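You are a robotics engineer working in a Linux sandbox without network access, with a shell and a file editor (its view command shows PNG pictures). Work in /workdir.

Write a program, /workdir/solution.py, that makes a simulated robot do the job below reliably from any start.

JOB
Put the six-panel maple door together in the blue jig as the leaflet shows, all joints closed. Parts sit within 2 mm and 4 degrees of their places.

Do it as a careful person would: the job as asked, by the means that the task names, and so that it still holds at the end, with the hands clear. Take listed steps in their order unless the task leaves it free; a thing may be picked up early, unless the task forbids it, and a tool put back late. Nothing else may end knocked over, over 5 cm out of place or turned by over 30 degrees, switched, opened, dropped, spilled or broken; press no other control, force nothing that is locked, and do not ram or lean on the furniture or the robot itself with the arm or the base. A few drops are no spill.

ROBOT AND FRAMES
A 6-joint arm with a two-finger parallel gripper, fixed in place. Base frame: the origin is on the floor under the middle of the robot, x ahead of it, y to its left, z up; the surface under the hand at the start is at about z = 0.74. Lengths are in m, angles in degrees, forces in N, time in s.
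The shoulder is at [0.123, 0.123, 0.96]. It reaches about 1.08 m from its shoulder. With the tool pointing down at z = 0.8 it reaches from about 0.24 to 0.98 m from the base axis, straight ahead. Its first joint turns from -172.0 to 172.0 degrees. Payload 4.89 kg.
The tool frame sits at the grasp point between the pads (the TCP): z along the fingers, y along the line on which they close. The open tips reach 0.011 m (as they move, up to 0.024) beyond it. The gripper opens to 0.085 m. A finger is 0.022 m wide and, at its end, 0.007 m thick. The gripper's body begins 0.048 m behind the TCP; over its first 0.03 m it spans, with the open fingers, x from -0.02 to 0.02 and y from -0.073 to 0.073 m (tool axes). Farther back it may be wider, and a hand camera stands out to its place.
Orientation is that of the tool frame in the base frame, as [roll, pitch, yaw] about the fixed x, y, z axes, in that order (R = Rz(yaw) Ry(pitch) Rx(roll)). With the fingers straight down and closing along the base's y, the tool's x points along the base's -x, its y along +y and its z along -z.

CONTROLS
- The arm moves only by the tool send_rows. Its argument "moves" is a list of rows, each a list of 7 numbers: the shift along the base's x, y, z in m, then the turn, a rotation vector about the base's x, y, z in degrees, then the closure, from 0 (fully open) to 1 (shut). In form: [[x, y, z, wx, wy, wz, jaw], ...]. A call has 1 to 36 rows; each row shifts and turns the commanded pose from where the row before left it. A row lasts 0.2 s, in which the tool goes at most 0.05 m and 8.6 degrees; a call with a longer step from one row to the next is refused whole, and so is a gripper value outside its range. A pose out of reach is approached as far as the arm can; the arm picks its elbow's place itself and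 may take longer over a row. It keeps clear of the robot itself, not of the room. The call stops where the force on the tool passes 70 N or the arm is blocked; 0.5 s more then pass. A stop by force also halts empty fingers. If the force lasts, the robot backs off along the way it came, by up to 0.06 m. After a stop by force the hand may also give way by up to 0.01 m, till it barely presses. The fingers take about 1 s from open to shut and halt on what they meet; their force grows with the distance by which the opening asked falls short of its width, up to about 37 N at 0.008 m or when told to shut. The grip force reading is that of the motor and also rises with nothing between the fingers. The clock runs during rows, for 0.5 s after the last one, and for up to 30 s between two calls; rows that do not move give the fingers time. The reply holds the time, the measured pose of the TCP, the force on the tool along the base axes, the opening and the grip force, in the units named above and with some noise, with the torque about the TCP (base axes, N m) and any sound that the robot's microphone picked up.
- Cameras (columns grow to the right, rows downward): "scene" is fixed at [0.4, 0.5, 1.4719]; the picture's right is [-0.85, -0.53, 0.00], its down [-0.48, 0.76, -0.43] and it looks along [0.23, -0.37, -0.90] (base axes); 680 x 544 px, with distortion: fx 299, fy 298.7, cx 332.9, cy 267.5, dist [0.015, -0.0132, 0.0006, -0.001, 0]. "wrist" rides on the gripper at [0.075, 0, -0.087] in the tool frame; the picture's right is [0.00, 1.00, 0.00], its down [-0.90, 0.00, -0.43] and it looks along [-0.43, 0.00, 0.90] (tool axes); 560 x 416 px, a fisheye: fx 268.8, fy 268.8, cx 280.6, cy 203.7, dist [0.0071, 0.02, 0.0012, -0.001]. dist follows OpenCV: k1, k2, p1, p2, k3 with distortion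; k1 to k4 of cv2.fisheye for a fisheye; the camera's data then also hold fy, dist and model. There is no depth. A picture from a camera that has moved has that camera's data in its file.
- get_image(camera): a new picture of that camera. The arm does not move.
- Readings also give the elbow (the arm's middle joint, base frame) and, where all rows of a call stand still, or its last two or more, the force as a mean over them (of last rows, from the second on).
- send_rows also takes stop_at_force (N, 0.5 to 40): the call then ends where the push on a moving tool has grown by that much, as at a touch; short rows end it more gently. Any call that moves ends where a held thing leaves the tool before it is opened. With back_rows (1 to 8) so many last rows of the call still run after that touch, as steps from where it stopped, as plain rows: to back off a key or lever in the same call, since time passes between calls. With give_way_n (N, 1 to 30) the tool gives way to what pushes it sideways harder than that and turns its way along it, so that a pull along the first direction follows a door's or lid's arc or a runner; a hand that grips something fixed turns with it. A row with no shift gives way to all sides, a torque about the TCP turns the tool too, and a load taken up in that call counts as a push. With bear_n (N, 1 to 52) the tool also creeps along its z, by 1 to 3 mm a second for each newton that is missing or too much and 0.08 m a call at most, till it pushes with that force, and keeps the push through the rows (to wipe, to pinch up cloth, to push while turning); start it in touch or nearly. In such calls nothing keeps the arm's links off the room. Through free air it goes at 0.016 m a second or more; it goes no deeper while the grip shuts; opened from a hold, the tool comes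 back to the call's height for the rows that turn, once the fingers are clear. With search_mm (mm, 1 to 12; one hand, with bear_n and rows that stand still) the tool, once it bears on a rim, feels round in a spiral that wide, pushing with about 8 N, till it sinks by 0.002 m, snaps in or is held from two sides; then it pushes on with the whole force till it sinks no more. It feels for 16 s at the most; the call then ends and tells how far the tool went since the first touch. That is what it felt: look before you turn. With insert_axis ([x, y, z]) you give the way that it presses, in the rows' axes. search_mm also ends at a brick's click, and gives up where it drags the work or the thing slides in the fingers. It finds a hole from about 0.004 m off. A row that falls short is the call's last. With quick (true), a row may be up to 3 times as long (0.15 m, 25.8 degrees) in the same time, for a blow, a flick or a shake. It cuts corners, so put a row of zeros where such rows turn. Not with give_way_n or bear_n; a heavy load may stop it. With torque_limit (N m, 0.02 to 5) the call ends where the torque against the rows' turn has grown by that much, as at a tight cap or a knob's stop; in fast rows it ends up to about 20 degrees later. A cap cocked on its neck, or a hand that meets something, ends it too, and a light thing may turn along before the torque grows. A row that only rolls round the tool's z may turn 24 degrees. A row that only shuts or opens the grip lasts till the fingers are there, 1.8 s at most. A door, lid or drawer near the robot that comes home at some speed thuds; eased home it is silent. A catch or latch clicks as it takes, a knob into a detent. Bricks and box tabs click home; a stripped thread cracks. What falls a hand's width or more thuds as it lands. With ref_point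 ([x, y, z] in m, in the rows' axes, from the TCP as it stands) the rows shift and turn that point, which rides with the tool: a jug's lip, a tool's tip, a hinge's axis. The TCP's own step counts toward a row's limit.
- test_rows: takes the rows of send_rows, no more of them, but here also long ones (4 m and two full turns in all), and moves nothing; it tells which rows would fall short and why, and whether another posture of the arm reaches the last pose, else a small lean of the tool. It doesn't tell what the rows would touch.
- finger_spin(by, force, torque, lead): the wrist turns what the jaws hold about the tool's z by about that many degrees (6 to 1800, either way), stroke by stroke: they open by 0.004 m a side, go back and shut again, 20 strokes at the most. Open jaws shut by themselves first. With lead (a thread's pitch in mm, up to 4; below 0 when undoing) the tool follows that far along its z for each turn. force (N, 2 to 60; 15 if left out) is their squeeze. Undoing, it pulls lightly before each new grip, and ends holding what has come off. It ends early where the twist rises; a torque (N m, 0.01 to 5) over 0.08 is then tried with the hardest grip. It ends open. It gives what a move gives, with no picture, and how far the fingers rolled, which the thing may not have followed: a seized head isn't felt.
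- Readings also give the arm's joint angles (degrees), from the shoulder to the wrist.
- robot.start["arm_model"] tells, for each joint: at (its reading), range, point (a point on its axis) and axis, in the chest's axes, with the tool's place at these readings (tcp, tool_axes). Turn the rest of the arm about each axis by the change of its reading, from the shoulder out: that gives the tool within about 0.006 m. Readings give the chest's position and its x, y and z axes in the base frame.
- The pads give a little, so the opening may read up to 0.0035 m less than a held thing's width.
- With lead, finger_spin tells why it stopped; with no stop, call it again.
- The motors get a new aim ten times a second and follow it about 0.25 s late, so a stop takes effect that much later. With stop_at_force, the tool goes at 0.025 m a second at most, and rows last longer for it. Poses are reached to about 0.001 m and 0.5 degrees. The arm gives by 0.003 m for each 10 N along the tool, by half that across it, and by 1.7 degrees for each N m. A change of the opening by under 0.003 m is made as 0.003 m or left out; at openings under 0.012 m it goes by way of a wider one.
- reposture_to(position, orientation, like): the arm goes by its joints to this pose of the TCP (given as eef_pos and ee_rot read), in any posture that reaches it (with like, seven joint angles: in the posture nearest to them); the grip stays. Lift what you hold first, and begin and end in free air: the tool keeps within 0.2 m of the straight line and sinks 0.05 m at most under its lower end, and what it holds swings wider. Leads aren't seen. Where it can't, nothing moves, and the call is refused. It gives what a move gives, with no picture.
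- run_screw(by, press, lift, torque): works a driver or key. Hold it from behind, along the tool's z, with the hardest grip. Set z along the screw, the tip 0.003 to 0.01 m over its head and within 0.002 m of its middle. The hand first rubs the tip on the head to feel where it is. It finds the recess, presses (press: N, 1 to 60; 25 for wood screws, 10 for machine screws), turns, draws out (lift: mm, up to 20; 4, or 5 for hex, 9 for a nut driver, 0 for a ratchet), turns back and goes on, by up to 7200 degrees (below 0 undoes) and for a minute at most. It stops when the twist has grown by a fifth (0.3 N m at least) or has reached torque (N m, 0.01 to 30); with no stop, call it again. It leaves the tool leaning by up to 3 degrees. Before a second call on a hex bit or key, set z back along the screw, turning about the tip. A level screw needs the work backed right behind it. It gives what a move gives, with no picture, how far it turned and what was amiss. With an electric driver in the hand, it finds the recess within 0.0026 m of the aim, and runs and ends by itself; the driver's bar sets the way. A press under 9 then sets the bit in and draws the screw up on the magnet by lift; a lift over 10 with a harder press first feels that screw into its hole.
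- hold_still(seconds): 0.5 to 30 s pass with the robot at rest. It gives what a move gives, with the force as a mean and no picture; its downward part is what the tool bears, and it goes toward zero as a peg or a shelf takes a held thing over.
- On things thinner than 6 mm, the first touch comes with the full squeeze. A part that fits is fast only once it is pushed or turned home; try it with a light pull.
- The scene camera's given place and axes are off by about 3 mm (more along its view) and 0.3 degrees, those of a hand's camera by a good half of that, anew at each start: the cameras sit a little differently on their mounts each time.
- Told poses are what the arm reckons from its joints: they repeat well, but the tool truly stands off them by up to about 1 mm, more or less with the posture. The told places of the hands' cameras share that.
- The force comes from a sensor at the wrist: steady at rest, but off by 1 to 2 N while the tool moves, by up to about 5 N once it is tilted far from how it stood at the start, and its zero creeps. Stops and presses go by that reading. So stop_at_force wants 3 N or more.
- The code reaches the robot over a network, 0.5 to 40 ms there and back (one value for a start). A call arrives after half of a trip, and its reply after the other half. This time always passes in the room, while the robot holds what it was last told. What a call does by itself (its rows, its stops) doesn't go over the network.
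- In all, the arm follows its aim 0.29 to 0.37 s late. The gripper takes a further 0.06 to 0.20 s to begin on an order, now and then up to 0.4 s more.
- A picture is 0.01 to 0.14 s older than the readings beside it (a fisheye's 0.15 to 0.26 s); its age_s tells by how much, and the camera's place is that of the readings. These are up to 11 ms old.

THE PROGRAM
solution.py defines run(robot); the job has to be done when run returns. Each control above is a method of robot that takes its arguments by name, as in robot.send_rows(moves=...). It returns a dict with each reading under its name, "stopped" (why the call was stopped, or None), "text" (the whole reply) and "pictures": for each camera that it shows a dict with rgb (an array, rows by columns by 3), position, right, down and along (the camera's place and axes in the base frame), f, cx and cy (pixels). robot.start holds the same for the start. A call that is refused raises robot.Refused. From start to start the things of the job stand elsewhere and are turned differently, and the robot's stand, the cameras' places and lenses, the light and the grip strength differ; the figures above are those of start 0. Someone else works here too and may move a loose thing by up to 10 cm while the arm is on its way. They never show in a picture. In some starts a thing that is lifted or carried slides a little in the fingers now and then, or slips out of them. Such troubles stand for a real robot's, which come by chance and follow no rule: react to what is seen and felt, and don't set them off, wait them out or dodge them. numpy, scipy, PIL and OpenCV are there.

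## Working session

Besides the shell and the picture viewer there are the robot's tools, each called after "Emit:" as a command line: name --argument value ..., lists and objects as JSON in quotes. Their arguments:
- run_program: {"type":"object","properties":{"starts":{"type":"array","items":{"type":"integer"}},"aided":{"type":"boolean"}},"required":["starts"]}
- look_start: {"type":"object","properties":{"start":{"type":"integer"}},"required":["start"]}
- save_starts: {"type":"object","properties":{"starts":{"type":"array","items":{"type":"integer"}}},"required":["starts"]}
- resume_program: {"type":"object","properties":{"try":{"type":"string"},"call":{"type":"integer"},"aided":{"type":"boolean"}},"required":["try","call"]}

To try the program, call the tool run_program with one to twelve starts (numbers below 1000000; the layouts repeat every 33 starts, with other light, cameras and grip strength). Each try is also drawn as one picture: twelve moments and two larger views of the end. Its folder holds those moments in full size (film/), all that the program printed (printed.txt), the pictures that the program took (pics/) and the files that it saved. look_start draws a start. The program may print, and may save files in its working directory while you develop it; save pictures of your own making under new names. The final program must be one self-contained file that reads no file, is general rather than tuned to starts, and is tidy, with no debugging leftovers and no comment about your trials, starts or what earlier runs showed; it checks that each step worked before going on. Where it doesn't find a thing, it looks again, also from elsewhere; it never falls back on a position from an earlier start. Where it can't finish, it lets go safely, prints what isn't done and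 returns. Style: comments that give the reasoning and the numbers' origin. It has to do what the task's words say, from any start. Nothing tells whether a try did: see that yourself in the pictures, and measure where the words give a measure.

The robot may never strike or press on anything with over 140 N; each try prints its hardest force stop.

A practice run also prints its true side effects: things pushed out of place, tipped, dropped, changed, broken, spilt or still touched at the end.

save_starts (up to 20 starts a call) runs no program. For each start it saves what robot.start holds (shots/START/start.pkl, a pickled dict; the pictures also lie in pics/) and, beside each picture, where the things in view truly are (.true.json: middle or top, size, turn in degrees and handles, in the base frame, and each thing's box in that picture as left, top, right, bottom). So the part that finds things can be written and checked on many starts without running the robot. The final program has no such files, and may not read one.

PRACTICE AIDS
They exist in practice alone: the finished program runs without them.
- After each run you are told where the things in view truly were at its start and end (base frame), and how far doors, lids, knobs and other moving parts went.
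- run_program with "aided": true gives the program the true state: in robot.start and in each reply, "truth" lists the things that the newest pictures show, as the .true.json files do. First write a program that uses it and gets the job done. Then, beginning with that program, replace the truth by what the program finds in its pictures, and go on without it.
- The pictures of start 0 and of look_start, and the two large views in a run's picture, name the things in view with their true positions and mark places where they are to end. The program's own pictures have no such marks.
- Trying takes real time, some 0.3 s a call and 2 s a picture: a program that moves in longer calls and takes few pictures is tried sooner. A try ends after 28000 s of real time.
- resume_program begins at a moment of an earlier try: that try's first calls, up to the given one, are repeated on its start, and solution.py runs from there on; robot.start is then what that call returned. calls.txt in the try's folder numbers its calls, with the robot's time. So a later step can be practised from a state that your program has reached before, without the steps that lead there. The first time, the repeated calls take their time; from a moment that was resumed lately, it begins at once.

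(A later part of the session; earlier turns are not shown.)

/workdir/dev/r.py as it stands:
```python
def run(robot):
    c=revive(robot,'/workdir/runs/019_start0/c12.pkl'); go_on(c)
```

```bash
cd /workdir && cat src/g_find.py src/h_plan.py
```

```text
# ---------------------------------------------------------------- finding things

class Mislaid(Trouble):
    """A loose part is not where it was last seen."""

    def __init__(self, part, why="is not where it was"):
        super().__init__(f"a {part.shape.kind} {why}")
        self.part = part


class Rest:
    """A way in which a shape stands, and the level rectangle that then shows from above (mm)."""

    def __init__(self, shape, attitude, top, length, width, least):
        self.shape, self.attitude, self.least = shape, attitude, least
        self.top, self.length, self.width = top * MM, length * MM, width * MM
        self.middle = 0.0 if shape is JIG else self.top - np.abs(attitude[2, :3]) @ shape.half


UPRIGHT, ON_SIDE = np.eye(4), turn(X, 90)
RAIL_FLAT = turn(Z, 90) @ ON_SIDE
JIG_REST = Rest(JIG, UPRIGHT, 11.1, 549.4, 89, 25)
IN_HOLDER = Rest(PANEL, UPRIGHT, 91.4, 118.6, 5.7, 36)
RESTS = [Rest(STILE, turn(X, 180), 45, 480, 19, 22), Rest(MIDDLE_RAIL, RAIL_FLAT, 19, 160, 45, 20), IN_HOLDER,
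         Rest(MUNTIN, UPRIGHT, 30, 99.2, 19, 15)]
NEEDED = {"stile": 2, "rail": 4, "muntin": 3, "panel": 6}


def facing(target, distance, slant, yaw):
    """The tool pose whose camera sees a point `slant` degrees off the vertical, from the side `yaw`.

    The point then lies 10 degrees off the fingers' direction, amid the picture's unhidden part.
    """
    T = pointing_down(yaw, 10 - slant)
    eye = target - distance * (T @ turn(Y, -10))[:3, 2]
    return shift(*(eye - T[:3, :3] @ CAMERA[:3, 3])) @ T


def is_grooved(view, part, face, others):
    """Whether a narrow face has a groove, or None if the picture doesn't settle it."""
    half = part.shape.half
    line = face * half + np.linspace(-0.65, 0.65, 21)[:, None] * half * (half == half.max())
    # The middle and the two lips; seen from the side, a groove is darkest just under its upper lip.
    across = np.array([-5.2, 0, 5.2, -7.5, 7.5]) + 0.6 * part.T[2, 1]
    points = apply(part.T, line[:, None] + across[:, None] * MM * Y)
    uv = view.project(points)
    good = view.shows(uv).all(1) & (unit(view.eye - points[:, 1]) @ (part.T[:3, :3] @ face) > 0.5)
    for shape, T in others:
        good &= ~shape.hides(T, view.eye, points.reshape(-1, 3)).reshape(points.shape[:2]).any(1)
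    if good.sum() < 7 or np.median(np.linalg.norm(uv[good, 0] - uv[good, 2], axis=1)) < 7:     # pixels
        return None
    light = sample(view.smooth, uv[good]).sum(-1) + 1
    # A plain face is evenly shaded; a groove is a fifth darker than its lips or more.
    ratio = np.median(2 * light[:, 1] / (light[:, 0] + light[:, 2]))
    return None if 0.85 < ratio < 0.92 else bool(ratio < 0.9)


class Bench(Cell):
    """Finds the jig and the parts, and finds them again when they are not where they were."""

    def loose(self, kind):
        return [p for p in self.parts if p.shape.kind == kind and not p.fitted]

    def missing(self):
        return [kind for kind, count in NEEDED.items() if sum(p.shape.kind == kind for p in self.parts) < count]

    def look_at(self, target, choices):
        """A picture of a point from the first of some (distance, slant, yaw) that the arm can take."""
        for choice in choices:
            goal = facing(target, *choice)
            if self.room(goal) > 0.012 and self.route(goal) is not None:
                self.travel(goal)
                return self.look()
        return None

    def overlook(self, target, distance=0.38):
        """A picture of the bench round a point, from as steeply above as the arm reaches."""
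        toward = heading(self.arm.points[0] - target)
        return self.look_at(target, [(distance, slant, yaw) for slant in (12, 22, 32, 42, 50)
                                     for yaw in (180, toward)])

    def rest_fit(self, part, view, slack=0.0):
        """Fits a resting part, which stays level. It may be up to `slack` from where it is thought to be."""
        T, others = part.T, self.others(part)
        up = np.abs(T[2, :3]) > 0.7
        if slack:
            ranges = {axis: span(slack, 1.5 * MM) for axis in np.flatnonzero(~up)}
            ranges[3 + up.argmax()] = span(4.0, 1.5) * MM / part.shape.half.max()
            T = best_shift(view, part.shape, T, ranges, others)
        prior = np.r_[np.where(up, 0.5, 5) * MM, np.where(up, 3, 0.05) * DEG]
        fit = Fit([view], part.shape, T, prior, others, reach=4.0)
        twist = numbers(fit.T @ inv(T))[5] / DEG
        fit.T = pose((turn(Z, twist) @ T)[:3, :3], (*fit.T[:2, 3], T[2, 3]))
        return fit

    def confirm(self, part, view, slack=6 * MM):
        """Whether the picture shows a resting part about where it is thought to be; refines its pose."""
        fit = self.rest_fit(part, view)
        if fit.support < 0.85 and slack:
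            fit = max(fit, self.rest_fit(part, view, slack), key=lambda f: f.support * f.count)
        if fit.support > 0.6 and fit.count > 20:
            part.T = fit.T
            return True
        return False

    def candidates(self, view, rest, near, radius):
        """Parts that a picture may show in one way of standing, with their scores."""
        found = find_rectangles(view, self.bench + rest.top, rest.length, rest.width, rest.shape.colour,
                                near, radius, rest.least)
        return [(score, view, Part(rest.shape, T @ shift(0, 0, rest.middle - rest.top) @ rest.attitude))
                for score, T in found[:8]]

    def detect(self, views, near=None, radius=0.3, rests=RESTS):
        """Adds the missing parts that the pictures show."""
        for rest in rests:
            if rest.shape.kind not in self.missing():
                continue
            found = [c for view in views for c in self.candidates(view, rest, view.middle(self.bench) if near is None else near, radius)]
            for score, view, part in sorted(found, key=lambda c: -c[0]):
                taken = np.vstack([p.blocks() for p in [*self.parts, self.jig]])
                if rest.shape.kind not in self.missing() or clearance(part.blocks(), taken) < -2 * MM:
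                    continue
                # One rim of a grooved face and the lit side below it can pass for the whole face.
                if self.confirm(part, view, 14 * MM) and clearance(part.blocks(), taken) > -2 * MM:
                    self.parts.append(part)
                    self.note_grooves(part, views)
                    if rest is IN_HOLDER:       # its share of the holder, which is 90 mm wide and 24 high
                        self.keep_off.append(blocks([(-0.046, 0.046), (-0.021, 0.021), (-0.05, -0.025)], part.T))

    def note_grooves(self, part, views):
        """Reads the narrow faces of a stile or rail; once its grooves are clear, turns the model to suit."""
        if part.known:
            return
        faces, grooved = (Z, -Z) if part.shape is STILE else (X, -X), part.grooved
        for view, index in itertools.product(views, (0, 1)):
            if grooved[index] is None:
                grooved[index] = is_grooved(view, part, faces[index], self.others(part))
        settled = [p.shape for p in self.parts if p.known]
        one_groove = part.shape is STILE or False in grooved or settled.count(MIDDLE_RAIL) == 2
        if one_groove and grooved != [None, None]:
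            part.known = True
            if grooved[0] is False or (grooved[0] is None and grooved[1]):
                part.T = part.T @ turn(X if part.shape is STILE else Z, 180)
            if part.shape is MIDDLE_RAIL:
                part.shape = END_RAIL
        elif part.shape is MIDDLE_RAIL and (grooved == [True, True] or settled.count(END_RAIL) == 2):
            part.known = True

    def identify(self, kind):
        """Looks at the narrow faces of stiles or rails until it is clear where their grooves are."""
        # The outer rails and the faces toward the robot come first: that is the least way to go.
        parts = self.loose(kind)
        parts.sort(key=lambda p, all_parts=tuple(parts): -sum(apart(p.T, other.T)[0] for other in all_parts))
        for slant, side, part in itertools.product((50, 42), (1, -1), parts):
            self.note_grooves(part, [])
            normal = part.T[:3, 2 if kind == "stile" else 0]
            sign = side * np.sign(normal @ (self.arm.points[0] - part.T[:3, 3]))
            level = abs(normal[2]) > 0.5
            if part.known or (not level and part.grooved[int(sign < 0)] is not None):
                continue
            view = self.overlook(part.T[:3, 3], 0.25) if level else self.look_at(
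                part.T[:3, 3], [(0.2, slant - less, heading(sign * normal) + swerve)
                                for swerve in (0, 25, -25, 45, -45) for less in (0, 12)])
            if view:
                if not self.confirm(part, view):
                    raise Mislaid(part)
                self.note_grooves(part, [view])
        for part in parts:
            self.note_grooves(part, [])

    def find_jig(self):
        """Finds the jig, then calibrates the camera on it with the hand turned four ways."""
        for y, x in itertools.product((0.17, -0.15, 0.5), (0.72, 0.9)):
            view = self.overlook(np.array([x, y, self.bench]), 0.42)
            for _, _, jig in self.candidates(view, JIG_REST, (x, y), 0.25)[:2] if view else []:
                if self.confirm(jig, view, 0):
                    break
            else:
                continue
            # The door's frame: x along the jig, y toward the robot.
            jig.T = jig.T @ turn(Z, 0 if jig.T[:3, 1] @ jig.T[:3, 3] < 0 else 180)
            self.jig = jig
            break
        else:
            raise Trouble("the jig is not to be seen")
        views = [view]
        for x, y, yaw, tilt in ((170, 10, 90, 0), (-170, -10, 90, -45), (-170, -20, 90, 0), (-170, 0, 0, 0), (-150, 0, 180, 0)):
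            goal = self.jig.T @ shift(x * MM, y * MM, 0.135) @ pointing_down(yaw, tilt)
            if self.room(goal) > 0.02:
                self.travel(goal)
                views.append(self.look())
        self.calibrate(views)
        return views

    def tour(self):
        """Pictures of the whole bench, which reaches 0.7 m to each side of the jig and 0.4 m behind it."""
        for x, y in ((-0.45, 0.13), (-0.45, -0.12), (-0.1, -0.18), (0.0, 0.16), (0.43, 0.14), (0.4, -0.06)):
            view = self.overlook(apply(self.jig.T, (x, y, 0)))
            if view:
                yield view

    def fence(self, views):
        """Marks the white things behind the jig, the leaflet's board and the can, as room to keep off."""
        gx, gy = np.meshgrid(np.arange(-0.68, 0.68, 0.005), np.arange(-0.06, -0.41, -0.005))
        points = apply(self.jig.T, np.stack([gx, gy, 0 * gx], -1))
        white, seen = np.zeros(gx.shape), np.zeros(gx.shape)
        for view in views:
            uv = view.project(points)
            shown = view.shows(uv) & (unit(view.eye - points)[..., 2] > 0.45)
            red, _, blue = np.moveaxis(sample(view.smooth, uv), -1, 0)
            white += shown & (blue > 0.8 * red) & (red > 125)
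            seen += shown
        kernel = np.ones((5, 5), np.uint8)
        mask = cv2.morphologyEx((white > 0.5 * seen).astype(np.uint8), cv2.MORPH_CLOSE, kernel)
        count, labels = cv2.connectedComponents(cv2.morphologyEx(mask, cv2.MORPH_OPEN, kernel))
        for blob in (labels == i for i in range(1, count)):
            columns = blob.any(0)
            foot = np.c_[gx[0, columns], gy[blob.argmax(0)[columns], 0]]       # its outline toward the robot
            if len(foot) > 50:
                # The board leans back by a third of a right angle from its lower edge, and is 0.3 m high.
                edge = foot[foot[:, 1] > foot[:, 1].max() - 0.07]
                dx, dy, x, y = cv2.fitLine(edge.astype(np.float32), cv2.DIST_L1, 0, 0.01, 0.01).ravel()
                T = self.jig.T @ shift(x, y) @ turn(Z, np.arctan(dy / dx) / DEG) @ turn(X, 25)
                self.keep_off.append(blocks([(edge[0, 0] - x - 0.02, edge[-1, 0] - x + 0.02), (-0.2, 0.005), (0, 0.32)], T))
            elif blob.sum() > 100:
                x, y = foot[foot[:, 1].argmax()]
                self.keep_off.append(blocks([(x - 0.08, x + 0.07), (y - 0.13, y + 0.03), (0, 0.14)], self.jig.T))

    def survey(self):
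        self.find_jig()
        views = list(self.tour())
        self.fence(views)
        self.detect(views)
        if self.missing():
            self.search()
        # Whatever lies between things that stand on the bench is bench, too.
        corners = [apply(p.T, p.shape.points)[:, :2] for p in [*self.parts, self.jig]]
        self.ground = cv2.convexHull(np.vstack(corners).astype(np.float32))

    def review(self, view):
        """Refines the loose parts that a picture shows well, and forgets those that aren't there."""
        for part in [p for p in self.parts if not p.fitted]:
            whole = len(Outline(view, part.shape, part.T).uv)
            shown = len(Outline(view, part.shape, part.T, self.others(part), within=0.48).uv)
            if shown > max(40, 0.7 * whole) and not self.confirm(part, view):
                self.parts.remove(part)

    def search(self, near=None):
        """Looks for the missing parts: round a point or round their kind, then on the whole bench."""
        for kind in self.missing():
            if near is None and self.loose(kind):
                near = np.mean([p.T[:3, 3] for p in self.loose(kind)], 0)
        first = [] if near is None else (self.overlook(near + offset, 0.32) for offset in (0 * X, 0.1 * X))
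        for view in itertools.chain(first, self.tour()):
            if view:
                self.review(view)
                self.detect([view])
            if not self.missing():
                return


# ---------------------------------------------------------------- the door, and ways to hold its parts

HOVER = 0.06        # the hand's height over a grasp for the last look at the part
ABOVE = 0.025       # a part's height over the door when it arrives there
RELEASE = 0.007     # each finger's way back from a part that is let go


class Slot:
    """A part's place in the door, in mm from the jig's origin.

    `catches` are the heights above that place at which the part's lower edge has to find its way
    into something. `attitudes` are the turns of the shape that are right there. `short` is the
    height at which it has to be let go, as the hand can go no deeper.
    """

    def __init__(self, name, shape, x, z, catches, attitudes, short=0):
        self.name, self.shape, self.attitudes, self.short = name, shape, attitudes, short * MM
        self.at, self.catches = shift(x * MM, 0, z * MM), np.array(catches) * MM
        self.part = None


def leaflet():
    """The leaflet's steps, each a list of places. The heights add up from the jig's plate at 12.1 mm."""
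    same, over, end_for_end, about = np.eye(4), turn(X, 180), turn(Y, 180), turn(Z, 180)
    any_way, bays = [same, over, end_for_end, about], (-145, 0, 145)
    return [[Slot("lower stile", STILE, 0, 34.6, [25.4], [same, about])],
            [Slot("right end rail", END_RAIL, -217.5, 137.1, [24, 14], [same, over]),      # grooves face inward
             *[Slot("middle rail", MIDDLE_RAIL, x, 137.1, [24, 14], any_way) for x in (-72.5, 72.5)],
             Slot("left end rail", END_RAIL, 217.5, 137.1, [24, 14], [about, end_for_end])],
            [Slot("lower panel", PANEL, x, 88.8, [194, 170, 10], any_way, short=7) for x in bays],
            [Slot("muntin", MUNTIN, x, 136.3, [119.8, 95.8, 86.5, 9.3], any_way) for x in bays],
            [Slot("upper panel", PANEL, x, 183.9, [99, 75, 9.3], any_way) for x in bays],
            [Slot("top stile", STILE, 0, 239.6, [24, 14, 8.6], [over, end_for_end])]]


def finger_drop(width, tilt):
    """How far the lowest corner of a finger lies below the TCP when the hand tilts."""
    return finger_tip(width) * np.cos(tilt * DEG) + 0.011 * abs(np.sin(tilt * DEG))


def grasps(shape):
    """Poses of the hand on a part in the door (door's axes, from the part's middle), with costs."""
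    found = []
    if shape.kind == "rail":
        # A rail is taken lying flat with the hand tilted along it, and stood up by a quarter turn: the
        # hand then leans toward the robot, and its camera sees the lower tenon.
        for lean, up in itertools.product((45, 37, 53, 30, 60, 70), (20, 0, 40, 60)):
            depth = -7 * MM + finger_drop(0.045, 90 - lean)         # the tips stay 2.5 mm off the bench
            found.append((abs(lean - 45) / 15 + abs(up - 20) / 30, shift(0, depth, up * MM) @ pointing_down(90, -lean)))
    else:
        # The others are taken by their faces from above. Deep between the rails the hand must tilt to
        # get its camera clear of them. A stile is heavy enough to swivel unless held in the middle.
        tilts = (0, 10, 15, 22, 30, 40, -10, -20, -30, -40)
        offsets = (0,) if shape is STILE else (0, 10, 20, 28, 36, -10, -20, -30)
        for yaw, tilt, offset, depth in itertools.product((0, 180), tilts, offsets, (25, 19, 14)):
            height = shape.half[2] - depth * MM + finger_drop(2 * shape.half[1], tilt)
            # The offset is that of the finger tips, toward the camera's side.
            tool = shift(offset * MM - finger_tip(0) * np.sin(tilt * DEG), 0, height) @ pointing_down(0, tilt)
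            found.append((abs(tilt) / 20 + abs(offset) / 25 + (25 - depth) / 10, turn(Z, yaw) @ tool))
    return sorted(found, key=lambda grasp: grasp[0])


def thickness(shape, grip):
    """A shape's size between the pads, for a pose of the tool in its frame."""
    return 2 * shape.half @ np.abs(grip[:3, 1])


class Plan:
    """One way to take a part: the opening, and the tool's pose in the part's frame before the fingers
    shut (`grip`) and after (`square`). For a place in the door, also the part's attitude there."""

    def __init__(self, cost, part, opening, grip, square, slot=None, attitude=None):
        self.cost, self.part, self.opening, self.grip, self.square = cost, part, opening, grip, square
        self.slot, self.attitude = slot, attitude


class Planner(Bench):
    """Chooses which part to take next, and how."""

    def __init__(self, robot):
        super().__init__(robot)
        self.steps = leaflet()

    def strain(self, poses, width, things):
        """The cost of the hand's passing through some poses: low with room to spare; infinite if it can't."""
        gap, cost, slab = 0.01, 0.0, self.slab()
        for T in poses:
            q = self.arm.solve(T)
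            if q is None:
                return np.inf
            body = self.body(q, T, width, load=False)
            gap = min(gap, clearance(body, things, 0.01), 10 * clearance(body, slab, 0.01) - 0.008)
            if gap < 1.2 * MM:
                return np.inf
            # Near a straight elbow or the wrist's dead point, small moves of the tool are large ones of the joints.
            cost = max(cost, (28 * DEG - q[2]) / (10 * DEG), (0.5 - np.sin(q[4])) / 0.15)
        return cost + max(0.0, 7 * MM - gap) / (2 * MM)

    def way_in(self, part, grip, planned=()):
        """The cost of coming down on a part from above, and the opening that leaves most room."""
        poses = [lifted(part.T @ grip, up) for up in (0, 0.03, HOVER)]
        best = np.inf, None
        if self.arm.solve(poses[0]) is not None:
            things = np.vstack([self.obstacles()[1:], part.blocks(), *planned])
            for margin in (9, 7, 5, 3.5, 2.5):
                opening = thickness(part.shape, grip) + 2 * margin * MM
                best = min(best, (self.strain(poses, opening, things), opening), key=lambda option: option[0])
                if best[0] == 0:
                    break
        return best

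    def choose(self, slot, parts, planned=(), bound=np.inf):
        """The cheapest plan that takes one of some parts straight to a place, or None.

        `planned` are blocks that will stand in the way by then.
        """
        things, best = np.vstack([self.obstacles()[1:], *planned]), None
        for cost, G in grasps(slot.shape):
            if cost >= bound:
                break
            heights = slot.short, slot.catches[0] / 2, slot.catches[0] + ABOVE
            cost += self.strain([lifted(self.jig.T @ slot.at @ G, up) for up in heights],
                                thickness(slot.shape, G) + 2 * RELEASE, things)
            for part, attitude in itertools.product(parts, slot.attitudes):
                grip = inv(attitude) @ G
                _, across, along, _ = (part.T @ grip)[2]
                if cost < bound and along < -0.3 and abs(across) < 0.1:     # from above, with the pads upright
                    more, opening = self.way_in(part, grip, planned)
                    if cost + more < bound:
                        best = Plan(cost + more, part, opening, grip, grip, slot, attitude)
                        bound = best.cost
        return best

    def reach_for(self, part):
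        """The cheapest plan to get hold of a resting part in any way, or None.

        For the last bit of reach the hand may roll about the part's length; the pads then turn
        the part their way as they shut.
        """
        length = np.eye(3)[part.shape.half.argmax()]
        up = np.round(part.T[2, :3])
        frame = pose(np.c_[length, np.cross(up, length), up])
        half = np.abs(frame[:3, :3].T) @ part.shape.half
        options = []
        for roll, tilt, share, yaw in itertools.product(span(half[2] / half[1] * 20, half[2] / half[1] * 5), span(50, 10),
                                                        (0,) if part.shape is STILE else span(0.6, 0.3), (0, 180)):
            # The lower finger stays 3 mm off the bench.
            tips = (3 * MM - half[2] + (half[1] + 0.018) * abs(np.sin(roll * DEG))) / np.cos(roll * DEG)
            tips = max(tips, half[2] - 0.025)
            square = turn(Z, yaw) @ shift(share * half[0] - finger_tip(0) * np.sin(tilt * DEG), 0,
                                          tips + finger_drop(2 * half[1], tilt)) @ pointing_down(0, tilt)
            options.append((abs(roll) / 4 + abs(tilt) / 25 + abs(share) * 1.5, frame @ turn(X, roll) @ square, frame @ square))
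        best = None
        for cost, grip, square in sorted(options, key=lambda option: option[0]):
            if best and cost >= best.cost:
                break
            more, opening = self.way_in(part, grip)
            if cost + more < (best.cost if best else np.inf):
                best = Plan(cost + more, part, opening, grip, square)
        return best

    def free_place(self, part, grip, slot, planned=()):
        """Where a part can be set down with a grip so that it then goes straight to a place; or None."""
        things = np.vstack([self.obstacles(part)[1:], *planned])
        ends = np.outer([-1, 1], part.shape.half * (part.shape.half == part.shape.half.max()))
        points = apply(self.jig.T, [(x, y, 0) for x in span(0.6, 0.025) for y in span(0.25, 0.025)])[:, :2]
        # The arm is at its best about 0.6 m from its foot; the shorter the way, the better.
        awkward = (np.abs(np.linalg.norm(points - self.arm.points[0, :2], axis=1) - 0.6) / 0.1
                   + np.linalg.norm(points - part.T[:2, 3], axis=1) / 0.2)
        for need, bound in ((0.035, 3.0), (0.02, 5.0)):
            for point, yaw in itertools.product(points[np.argsort(awkward)[:400]], sorted(range(-180, 180, 30), key=abs)):
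                there = Part(part.shape, shift(*point, part.T[2, 3]) @ turn(Z, yaw) @ pose(part.T[:3, :3]))
                if (all(cv2.pointPolygonTest(self.ground, end[:2], False) > 0 for end in apply(there.T, ends))
                        and clearance(there.blocks(), things, 0.04) > need and self.way_in(there, grip)[0] < bound - 2
                        and self.choose(slot, [there], planned, bound)):
                    return there.T
        return None
```

```bash
cd /workdir && cat src/i_job.py; ls dev; cat build.py res.sh log.sh
```

```text
# ---------------------------------------------------------------- taking and setting down

class Handler(Planner):
    """Takes parts up and sets them down."""

    def aim_with(self, goal, point, height):
        """Moves a point that rides with the tool to a height over its goal, and corrects by the readings.

        The arm lands up to a millimetre and half a degree off its aim, but it reads its pose far better.
        """
        arm = self.arm
        arm.line(lifted(goal @ inv(point), height), still=2)
        for _ in range(2):
            error = (goal[:3, 3] - (arm.T @ point)[:3, 3]) * [1, 1, 0]
            if np.linalg.norm(error) > 0.6 * MM:
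                arm.line(shift(*0.8 * error) @ arm.aim, still=2)

    def pick(self, plan):
        """Takes a resting part and lifts it clear of its neighbours."""
        arm, part, expected = self.arm, plan.part, plan.part.T

        def check(view):
            if not self.confirm(part, view):
                raise Mislaid(part)
            way, angle = apart(expected, part.T)
            if way > 6 * MM or angle > 4:
                raise Trouble(f"a {part.shape.kind} has been moved")
        view = self.overlook(part.T[:3, 3], 0.3) if part.shape is STILE else None
        if view:            # only a look across a stile shows both its ends
            check(view)
        arm.grip(plan.opening)
        self.travel(lifted(part.T @ plan.grip, HOVER))
        check(self.look())
        arm.line(lifted(part.T @ plan.grip, 0.03), still=2)
        check(self.look())
        reached = arm.line(part.T @ plan.grip, step=0.004, still=1, stop_at_force=6)
        if reached:
            arm.grip(0)
        if not reached or not -3.5 * MM < arm.width - thickness(part.shape, plan.square) < 1.5 * MM + plan.opening / 10:
            arm.grip(plan.opening)
            arm.line(lifted(arm.aim, HOVER), step=0.015, still=2)
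            raise Mislaid(part, "could not be gripped")
        # The pads centre the part and square it; along them it stays where it was.
        self.held, self.hold = part, inv(plan.square)
        self.hold[[0, 2], 3] += (inv(arm.T) @ part.T - inv(plan.grip))[[0, 2], 3]
        self.hold = turn(Y, numbers(inv(arm.T) @ part.T @ plan.grip)[4] / DEG) @ self.hold
        self.carry([lifted(arm.aim, h) for h in (0.003, 0.008, 0.015, 0.025, 0.04, HOVER)])

    def carry(self, poses, **options):
        if not self.arm.send(poses, still=2, **options):
            raise Trouble(f"the arm was stopped: {self.arm.stopped}")

    def check_hold(self):
        """A picture in which the held part's pose in the fingers has been measured."""
        view, part = self.look(), self.held
        others, pads = self.others(part), view.tool @ shift(0, 0, 0.01)
        fit = Fit([view], part.shape, part.T, spread(0.5, 0.3, 0.5, 0.4, 0.5, 0.4), others, sides=True, frame=pads)
        # It may have slid along the pads or swivelled between them.
        ranges = {0: span(10 * MM, MM), 2: span(12 * MM, 1.5 * MM) + 9 * MM, 4: span(3 * DEG, 0.5 * DEG)}
        starts = [start for angle in (-12, -6, 0, 6, 12) for start in best_shifts(
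            view, part.shape, pads @ turn(Y, angle) @ inv(pads) @ fit.T, ranges, 4, others, sides=True, frame=pads)]
        slid = max((Fit([view], part.shape, start, spread(3, 0.2, 3, 0.2, 3, 0.2), others, sides=True, frame=pads)
                    for start in [fit.T, *starts]), key=lambda f: f.evidence)
        part.T = (slid if slid.evidence > fit.evidence + 2 else fit).T
        self.hold = inv(view.tool) @ part.T
        return view

    def let_go(self):
        self.arm.grip(self.arm.width + 2 * RELEASE)
        self.held = None
        self.withdraw()

    def set_down(self, T):
        """Sets the held part down on the bench, by feel."""
        arm, part = self.arm, self.held
        self.travel(lifted(T @ inv(self.hold), 0.04))
        self.check_hold()
        arm.line(lifted(T @ inv(self.hold), 0.015), step=0.01)
        arm.line(lifted(T @ inv(self.hold), -0.004), step=0.002, still=1, stop_at_force=5)
        part.T = T
        self.let_go()

    def move_over(self, part, slot, planned=()):
        """Moves a part on the bench to where it can go straight to a place. False if it can't be done."""
        plan = self.reach_for(part)
        there = self.free_place(part, plan.square, slot, planned) if plan else None
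        if there is None:
            return False
        self.pick(plan)
        self.set_down(there)
        return True


# ---------------------------------------------------------------- putting the door together

class Joiner(Handler):
    def hosts(self, slot):
        """The places of the parts that guide a part into its own place."""
        if slot.shape.kind == "rail":
            return self.steps[0]
        return [rail for rail in self.steps[1] if rail.part and abs(rail.at[0, 3] - slot.at[0, 3]) < slot.shape.half[0] + 0.03]

    def target(self, slot, view=None):
        """Where a part belongs (door's axes), going by where its hosts really stand."""
        places, errors = [], []
        for host in self.hosts(slot):
            part = host.part
            if view:
                fit = Fit([view], part.shape, part.T, spread(0.7, 0.7, 0.2, 0.2, 0.1, 0.1), self.others(part), within=0.3)
                if fit.support > 0.5:
                    part.T = fit.T
            mouth = np.array([(slot if part.shape is STILE else host).at[0, 3], 0, host.at[2, 3] + part.shape.half[2]])
            places.append(mouth[0] - slot.at[0, 3])
            errors.append(apply(inv(self.jig.T) @ part.T @ inv(host.at @ host.attitude), mouth) - mouth)
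        if not places:
            return self.jig.T @ slot.at
        dx, dy, _ = np.mean(errors, 0)
        slope = np.dot(places, np.array(errors)[:, 1]) / (np.dot(places, places) + 0.01)
        return self.jig.T @ slot.at @ shift(dx, dy) @ turn(Z, slope / DEG)

    def lower(self, slot, home, floor):
        """Lowers the held part by feel, down to a height over its place. Returns the height it got to."""
        arm, axes = self.arm, home[:3, :3].T
        force, torque = arm.force, arm.torque       # what the sensor reads in free air

        def height(tool):
            return (tool @ self.hold)[2, 3] - home[2, 3]

        def go(to, step, limit):
            return arm.line(lifted(arm.aim, to - height(arm.aim)), step=step, still=2, stop_at_force=limit)

        last, stride, nudges = np.zeros(3), 0.0, 0
        while nudges < 14:
            now = height(arm.aim)
            ahead = slot.catches[slot.catches - 4.5 * MM < now]
            if now < floor + 0.1 * MM or (not floor and not len(ahead)):
                break
            # Past a catch in small steps: 6 N on one end, which takes 2.5 mm, would swivel the part in the
            # fingers. They begin 4.5 mm early, in case it has slid down in them.
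            stopped = not go(max(floor, min(now - 2 * MM, ahead.max(initial=-1) + 4.5 * MM)), 0.005, 7)
            push = axes @ (arm.force - force)
            foot = apply(arm.T @ self.hold, (0, 0, 0)) - slot.shape.half[2] * Z
            twist = axes[1] @ (arm.torque - torque + np.cross(arm.T[:3, 3] - foot, arm.force - force))
            if not (stopped or push[2] > 2.5 or (slot.shape is STILE and abs(twist) > 0.2)):
                continue
            # A lead-in pushes the right way. An end that lands on a flat shows by its torque.
            way = np.sign(push) * (np.abs(push) > 1.2) * [1, 1, 0]
            if abs(twist) > 0.08 and slot.shape.kind != "rail" and slot not in self.steps[-1]:
                way[0] = np.sign(twist)
            if not way.any() or height(arm.T) < slot.catches[-1] - 2.5 * MM:
                return height(arm.T)
            # A muntin has 0.4 mm of play; longer strides follow only while the way stays the same.
            stride = min(stride + 0.2 * MM, 1.2 * MM) if way @ last > 0 else 0.5 * MM
            last, nudges = way, nudges + 1
            clear = lifted(arm.aim, height(arm.T) + 2 * MM - height(arm.aim))      # or the host would be dragged along
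            arm.send([clear, clear, shift(*axes.T @ way * stride) @ clear], still=1)
        if not floor and nudges < 14:
            go(-4 * MM, 0.0015, 7)      # too deep by what the arm gives, to press it home
        return height(arm.T)

    def deepest(self, slot, goal):
        """The least height over its place at which the held part can be let go, for the hand's sake."""
        things, width = self.obstacles()[1:], self.arm.width + 2 * RELEASE
        for height in np.arange(slot.short, slot.catches[0] / 2, 0.002):
            if self.room(lifted(goal @ inv(self.hold), height), width, things, load=False) > MM:
                return height
        raise Trouble(f"the hand has no room to set the {slot.name}")

    def insert(self, plan):
        """Puts the held part in its place and lets go."""
        arm, slot, part = self.arm, plan.slot, self.held
        entry, foot = slot.catches[0], shift(0, 0, -part.shape.half[2])
        # A part that the camera sees edge on shows best beside the door, against the blue plate.
        aside = shift(0, 0.022 + part.shape.half[1] if part.shape.kind in ("panel", "muntin") else 0, 0)

        def tool_at(place, height):
            return lifted(place @ plan.attitude, entry + height) @ inv(self.hold)
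        self.travel(tool_at(self.target(slot) @ aside, ABOVE))
        for dx, dy in ((0, 0), (0, 0), (0, 1.5), (0, -1.5), (2.5, 0), (-2.5, 0)):
            self.carry(arm.steps(arm.aim, tool_at(self.target(slot) @ aside, 0.018), 0.01))
            home = self.target(slot, self.check_hold())
            floor = self.deepest(slot, home @ plan.attitude)
            self.carry(arm.steps(arm.aim, tool_at(home, 0.014), 0.01))
            self.aim_with(home @ shift(dx * MM, dy * MM) @ foot, self.hold @ inv(plan.attitude) @ foot, entry + 0.007)
            # Once it is past its last catch, a part can't but go home.
            if self.lower(slot, home, floor) < max(floor + 3 * MM, slot.catches[-1] - 2.5 * MM):
                break
            self.carry(arm.steps(arm.aim, lifted(arm.aim, (home - arm.aim @ self.hold)[2, 3] + entry + 0.018), 0.008))
        else:
            raise Trouble(f"the {slot.name} doesn't go in")
        part.T, part.fitted, slot.part, slot.attitude = home @ plan.attitude, True, part, plan.attitude
        self.let_go()

    def proud(self, slot):
        """How far a fitted part stands above its place at its two ends; None if it isn't seen there."""
        part, front = slot.part, heading(self.jig.T[:3, 1])
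        home = self.jig.T @ slot.at
        for distances in ((0.24, 0.2, 0.28), (0.3, 0.34)):
            view = self.look_at(apply(home, (0, 0, part.shape.half[2] / 2)),
                                [(distance, slant, front + swerve) for swerve in (0, 25, -25)
                                 for distance in distances for slant in (50, 40, 60, 30)])
            if view is None:
                continue
            others, prior = self.others(part), spread(1, 0.4, 3, 0.2, 1, 0.2)
            fit = Fit([view], part.shape, part.T, prior, others, reach=4.0)
            if fit.support < 0.5:
                ranges = {2: span(0.012, 1.5 * MM), 4: span(0.009, 1.5 * MM) / part.shape.half[0]}
                fit = Fit([view], part.shape, best_shift(view, part.shape, part.T, ranges, others), prior, others)
            if fit.support >= 0.5:
                ends = np.outer([-1, 1], X) * part.shape.half
                return apply(inv(home) @ fit.T @ inv(slot.attitude), ends)[:, 2]
        return None

    def press(self, slot, x):
        """Pushes a fitted part down with the shut fingers at a point along it. Returns its height there."""
        arm, half = self.arm, slot.shape.half
        arm.grip(0)
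        things = self.obstacles(slot.part)[1:]
        top = self.jig.T @ slot.at @ shift(x, 0, half[2] + (0.024 if slot.shape.kind == "rail" else 0))
        for tilt, yaw in itertools.product((0, 15, 30, 40), (90, 0, 180, -90)):
            touch = top @ shift(0, 0, finger_drop(0, tilt)) @ pointing_down(yaw, tilt)
            if self.strain([lifted(touch, up) for up in (-0.002, 0.02, 0.04)], 0, things) < 4:
                self.travel(lifted(touch, 0.04))
                arm.line(lifted(touch, 0.014), step=0.01)
                arm.line(lifted(touch, -0.006), step=0.002, still=1, stop_at_force=15)
                height = (arm.T - touch)[2, 3]
                arm.line(lifted(arm.aim, 0.04), step=0.015, still=1)
                return height
        return None

    def inspect(self, slot):
        """Looks whether a part is home, and presses on an end that is not."""
        for _ in range(3):
            ends = self.proud(slot)
            print("   ends", ends if ends is None else ends * 1e3)
            if ends is None:
                raise Trouble(f"the {slot.name} is not in its place")
            if ends.max() < 1.5 * MM:
                return
            height = self.press(slot, slot.shape.half[0] * (2 * ends.argmax() - 1) * (0.9 if slot.shape is STILE else 0.3))
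            print("   pressed", height)
        raise Trouble(f"the {slot.name} stands proud")

    def prepare(self, slot):
        """A plan for a place. A part that can't go straight there is first moved over."""
        kind = slot.shape.kind
        if not all(p.known for p in self.loose(kind)):
            self.identify(kind)
        parts = [p for p in self.loose(kind) if p.shape is slot.shape and p.known]
        if slot.shape is STILE:
            parts = [p for p in parts if p.T[2, 2] * slot.attitudes[0][2, 2] > 0.9]
        # The farthest comes first: the fuller the jig, the less the arm can reach past it.
        for part in sorted(parts, key=lambda p: -np.linalg.norm(p.T[:3, 3] - self.arm.points[0])):
            plan = self.choose(slot, [part])
            if not plan and kind != "panel" and self.move_over(part, slot):
                plan = self.choose(slot, [part])
            if plan:
                return plan
        raise Trouble(f"no {slot.shape.name} can be taken")

    def fetch_muntins(self):
        """Brings over the muntins that the standing rails would put out of reach."""
        rails = [blocks(MIDDLE_RAIL.hull, self.jig.T @ slot.at) for slot in self.steps[1]]
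        for part in self.loose("muntin"):
            if not self.choose(self.steps[3][1], [part], rails, bound=4.5):
                self.move_over(part, self.steps[3][1], rails)

    def recover(self, trouble):
        """Gets back to empty fingers and a true idea of the bench."""
        arm, part = self.arm, getattr(trouble, "part", None)
        if self.held and arm.width < thickness(self.held.shape, inv(self.hold)) - 3.5 * MM:
            part, self.held = self.held, None
            part.T = arm.T @ self.hold
        if self.held:
            raise trouble
        if part:
            self.parts.remove(part)
            self.search(np.r_[part.T[:2, 3], self.bench])

    def keep_at(self, task, *args):
        """Does a task, starting it afresh after each mishap."""
        for _ in range(8):
            try:
                return task(*args)
            except Trouble as trouble:
                print(f"{trouble}; trying again")
                self.recover(trouble)
        raise Trouble("too many mishaps")

    def put_in(self, slot):
        if self.missing():
            self.search()
        if not slot.part:
            plan = self.prepare(slot)
            self.pick(plan)
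            self.insert(plan)
        self.inspect(slot)

    def build(self):
        self.keep_at(self.survey)
        for step in self.steps:
            if step is self.steps[1]:
                self.keep_at(self.fetch_muntins)
            for slot in step:
                self.keep_at(self.put_in, slot)
common.py
drop.py
e1.py
e2.py
e3.py
e4.py
e5.py
e6.py
e7.py
r.py
trace.py
import sys,glob
parts=sorted(glob.glob('/workdir/src/[a-y]_*.py'))
src=''.join(open(p).read() for p in parts)
if len(sys.argv)>1:
    for n in ['common','trace']+sys.argv[1:]: src+='\n\n'+open(f'/workdir/dev/{n}.py').read()
compile(src,'solution','exec')
open('/workdir/solution.py','w').write(src); print(len(src.splitlines()),'lines')
#!/bin/bash
# usage: res.sh RUN CHECKPOINT : builds a solution that goes on from that checkpoint, prints the call number
cat > /workdir/dev/r.py <<EOT
def run(robot):
    c=revive(robot,'/workdir/runs/$1/$2.pkl'); guarded(lambda: go_on(c))
EOT
cd /workdir; python3 build.py e5 r; grep "CHECKPOINT $2 " runs/$1/trace.txt
#!/bin/bash
# usage: log.sh RUN FROM [TO]
sed -n "/$2/,/${3:-DONE}/p" /workdir/runs/$1/trace.txt | sed 's/<put_in//; s/<keep_at//; s/<go_on//; s/rest_fit<confirm<//; s/stopped in row.*as was asked.*/STOP/; s/ sig .*//' | grep -v "sup 0.00 n 0" | grep -v "] TRUTH" | cut -c1-190
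```

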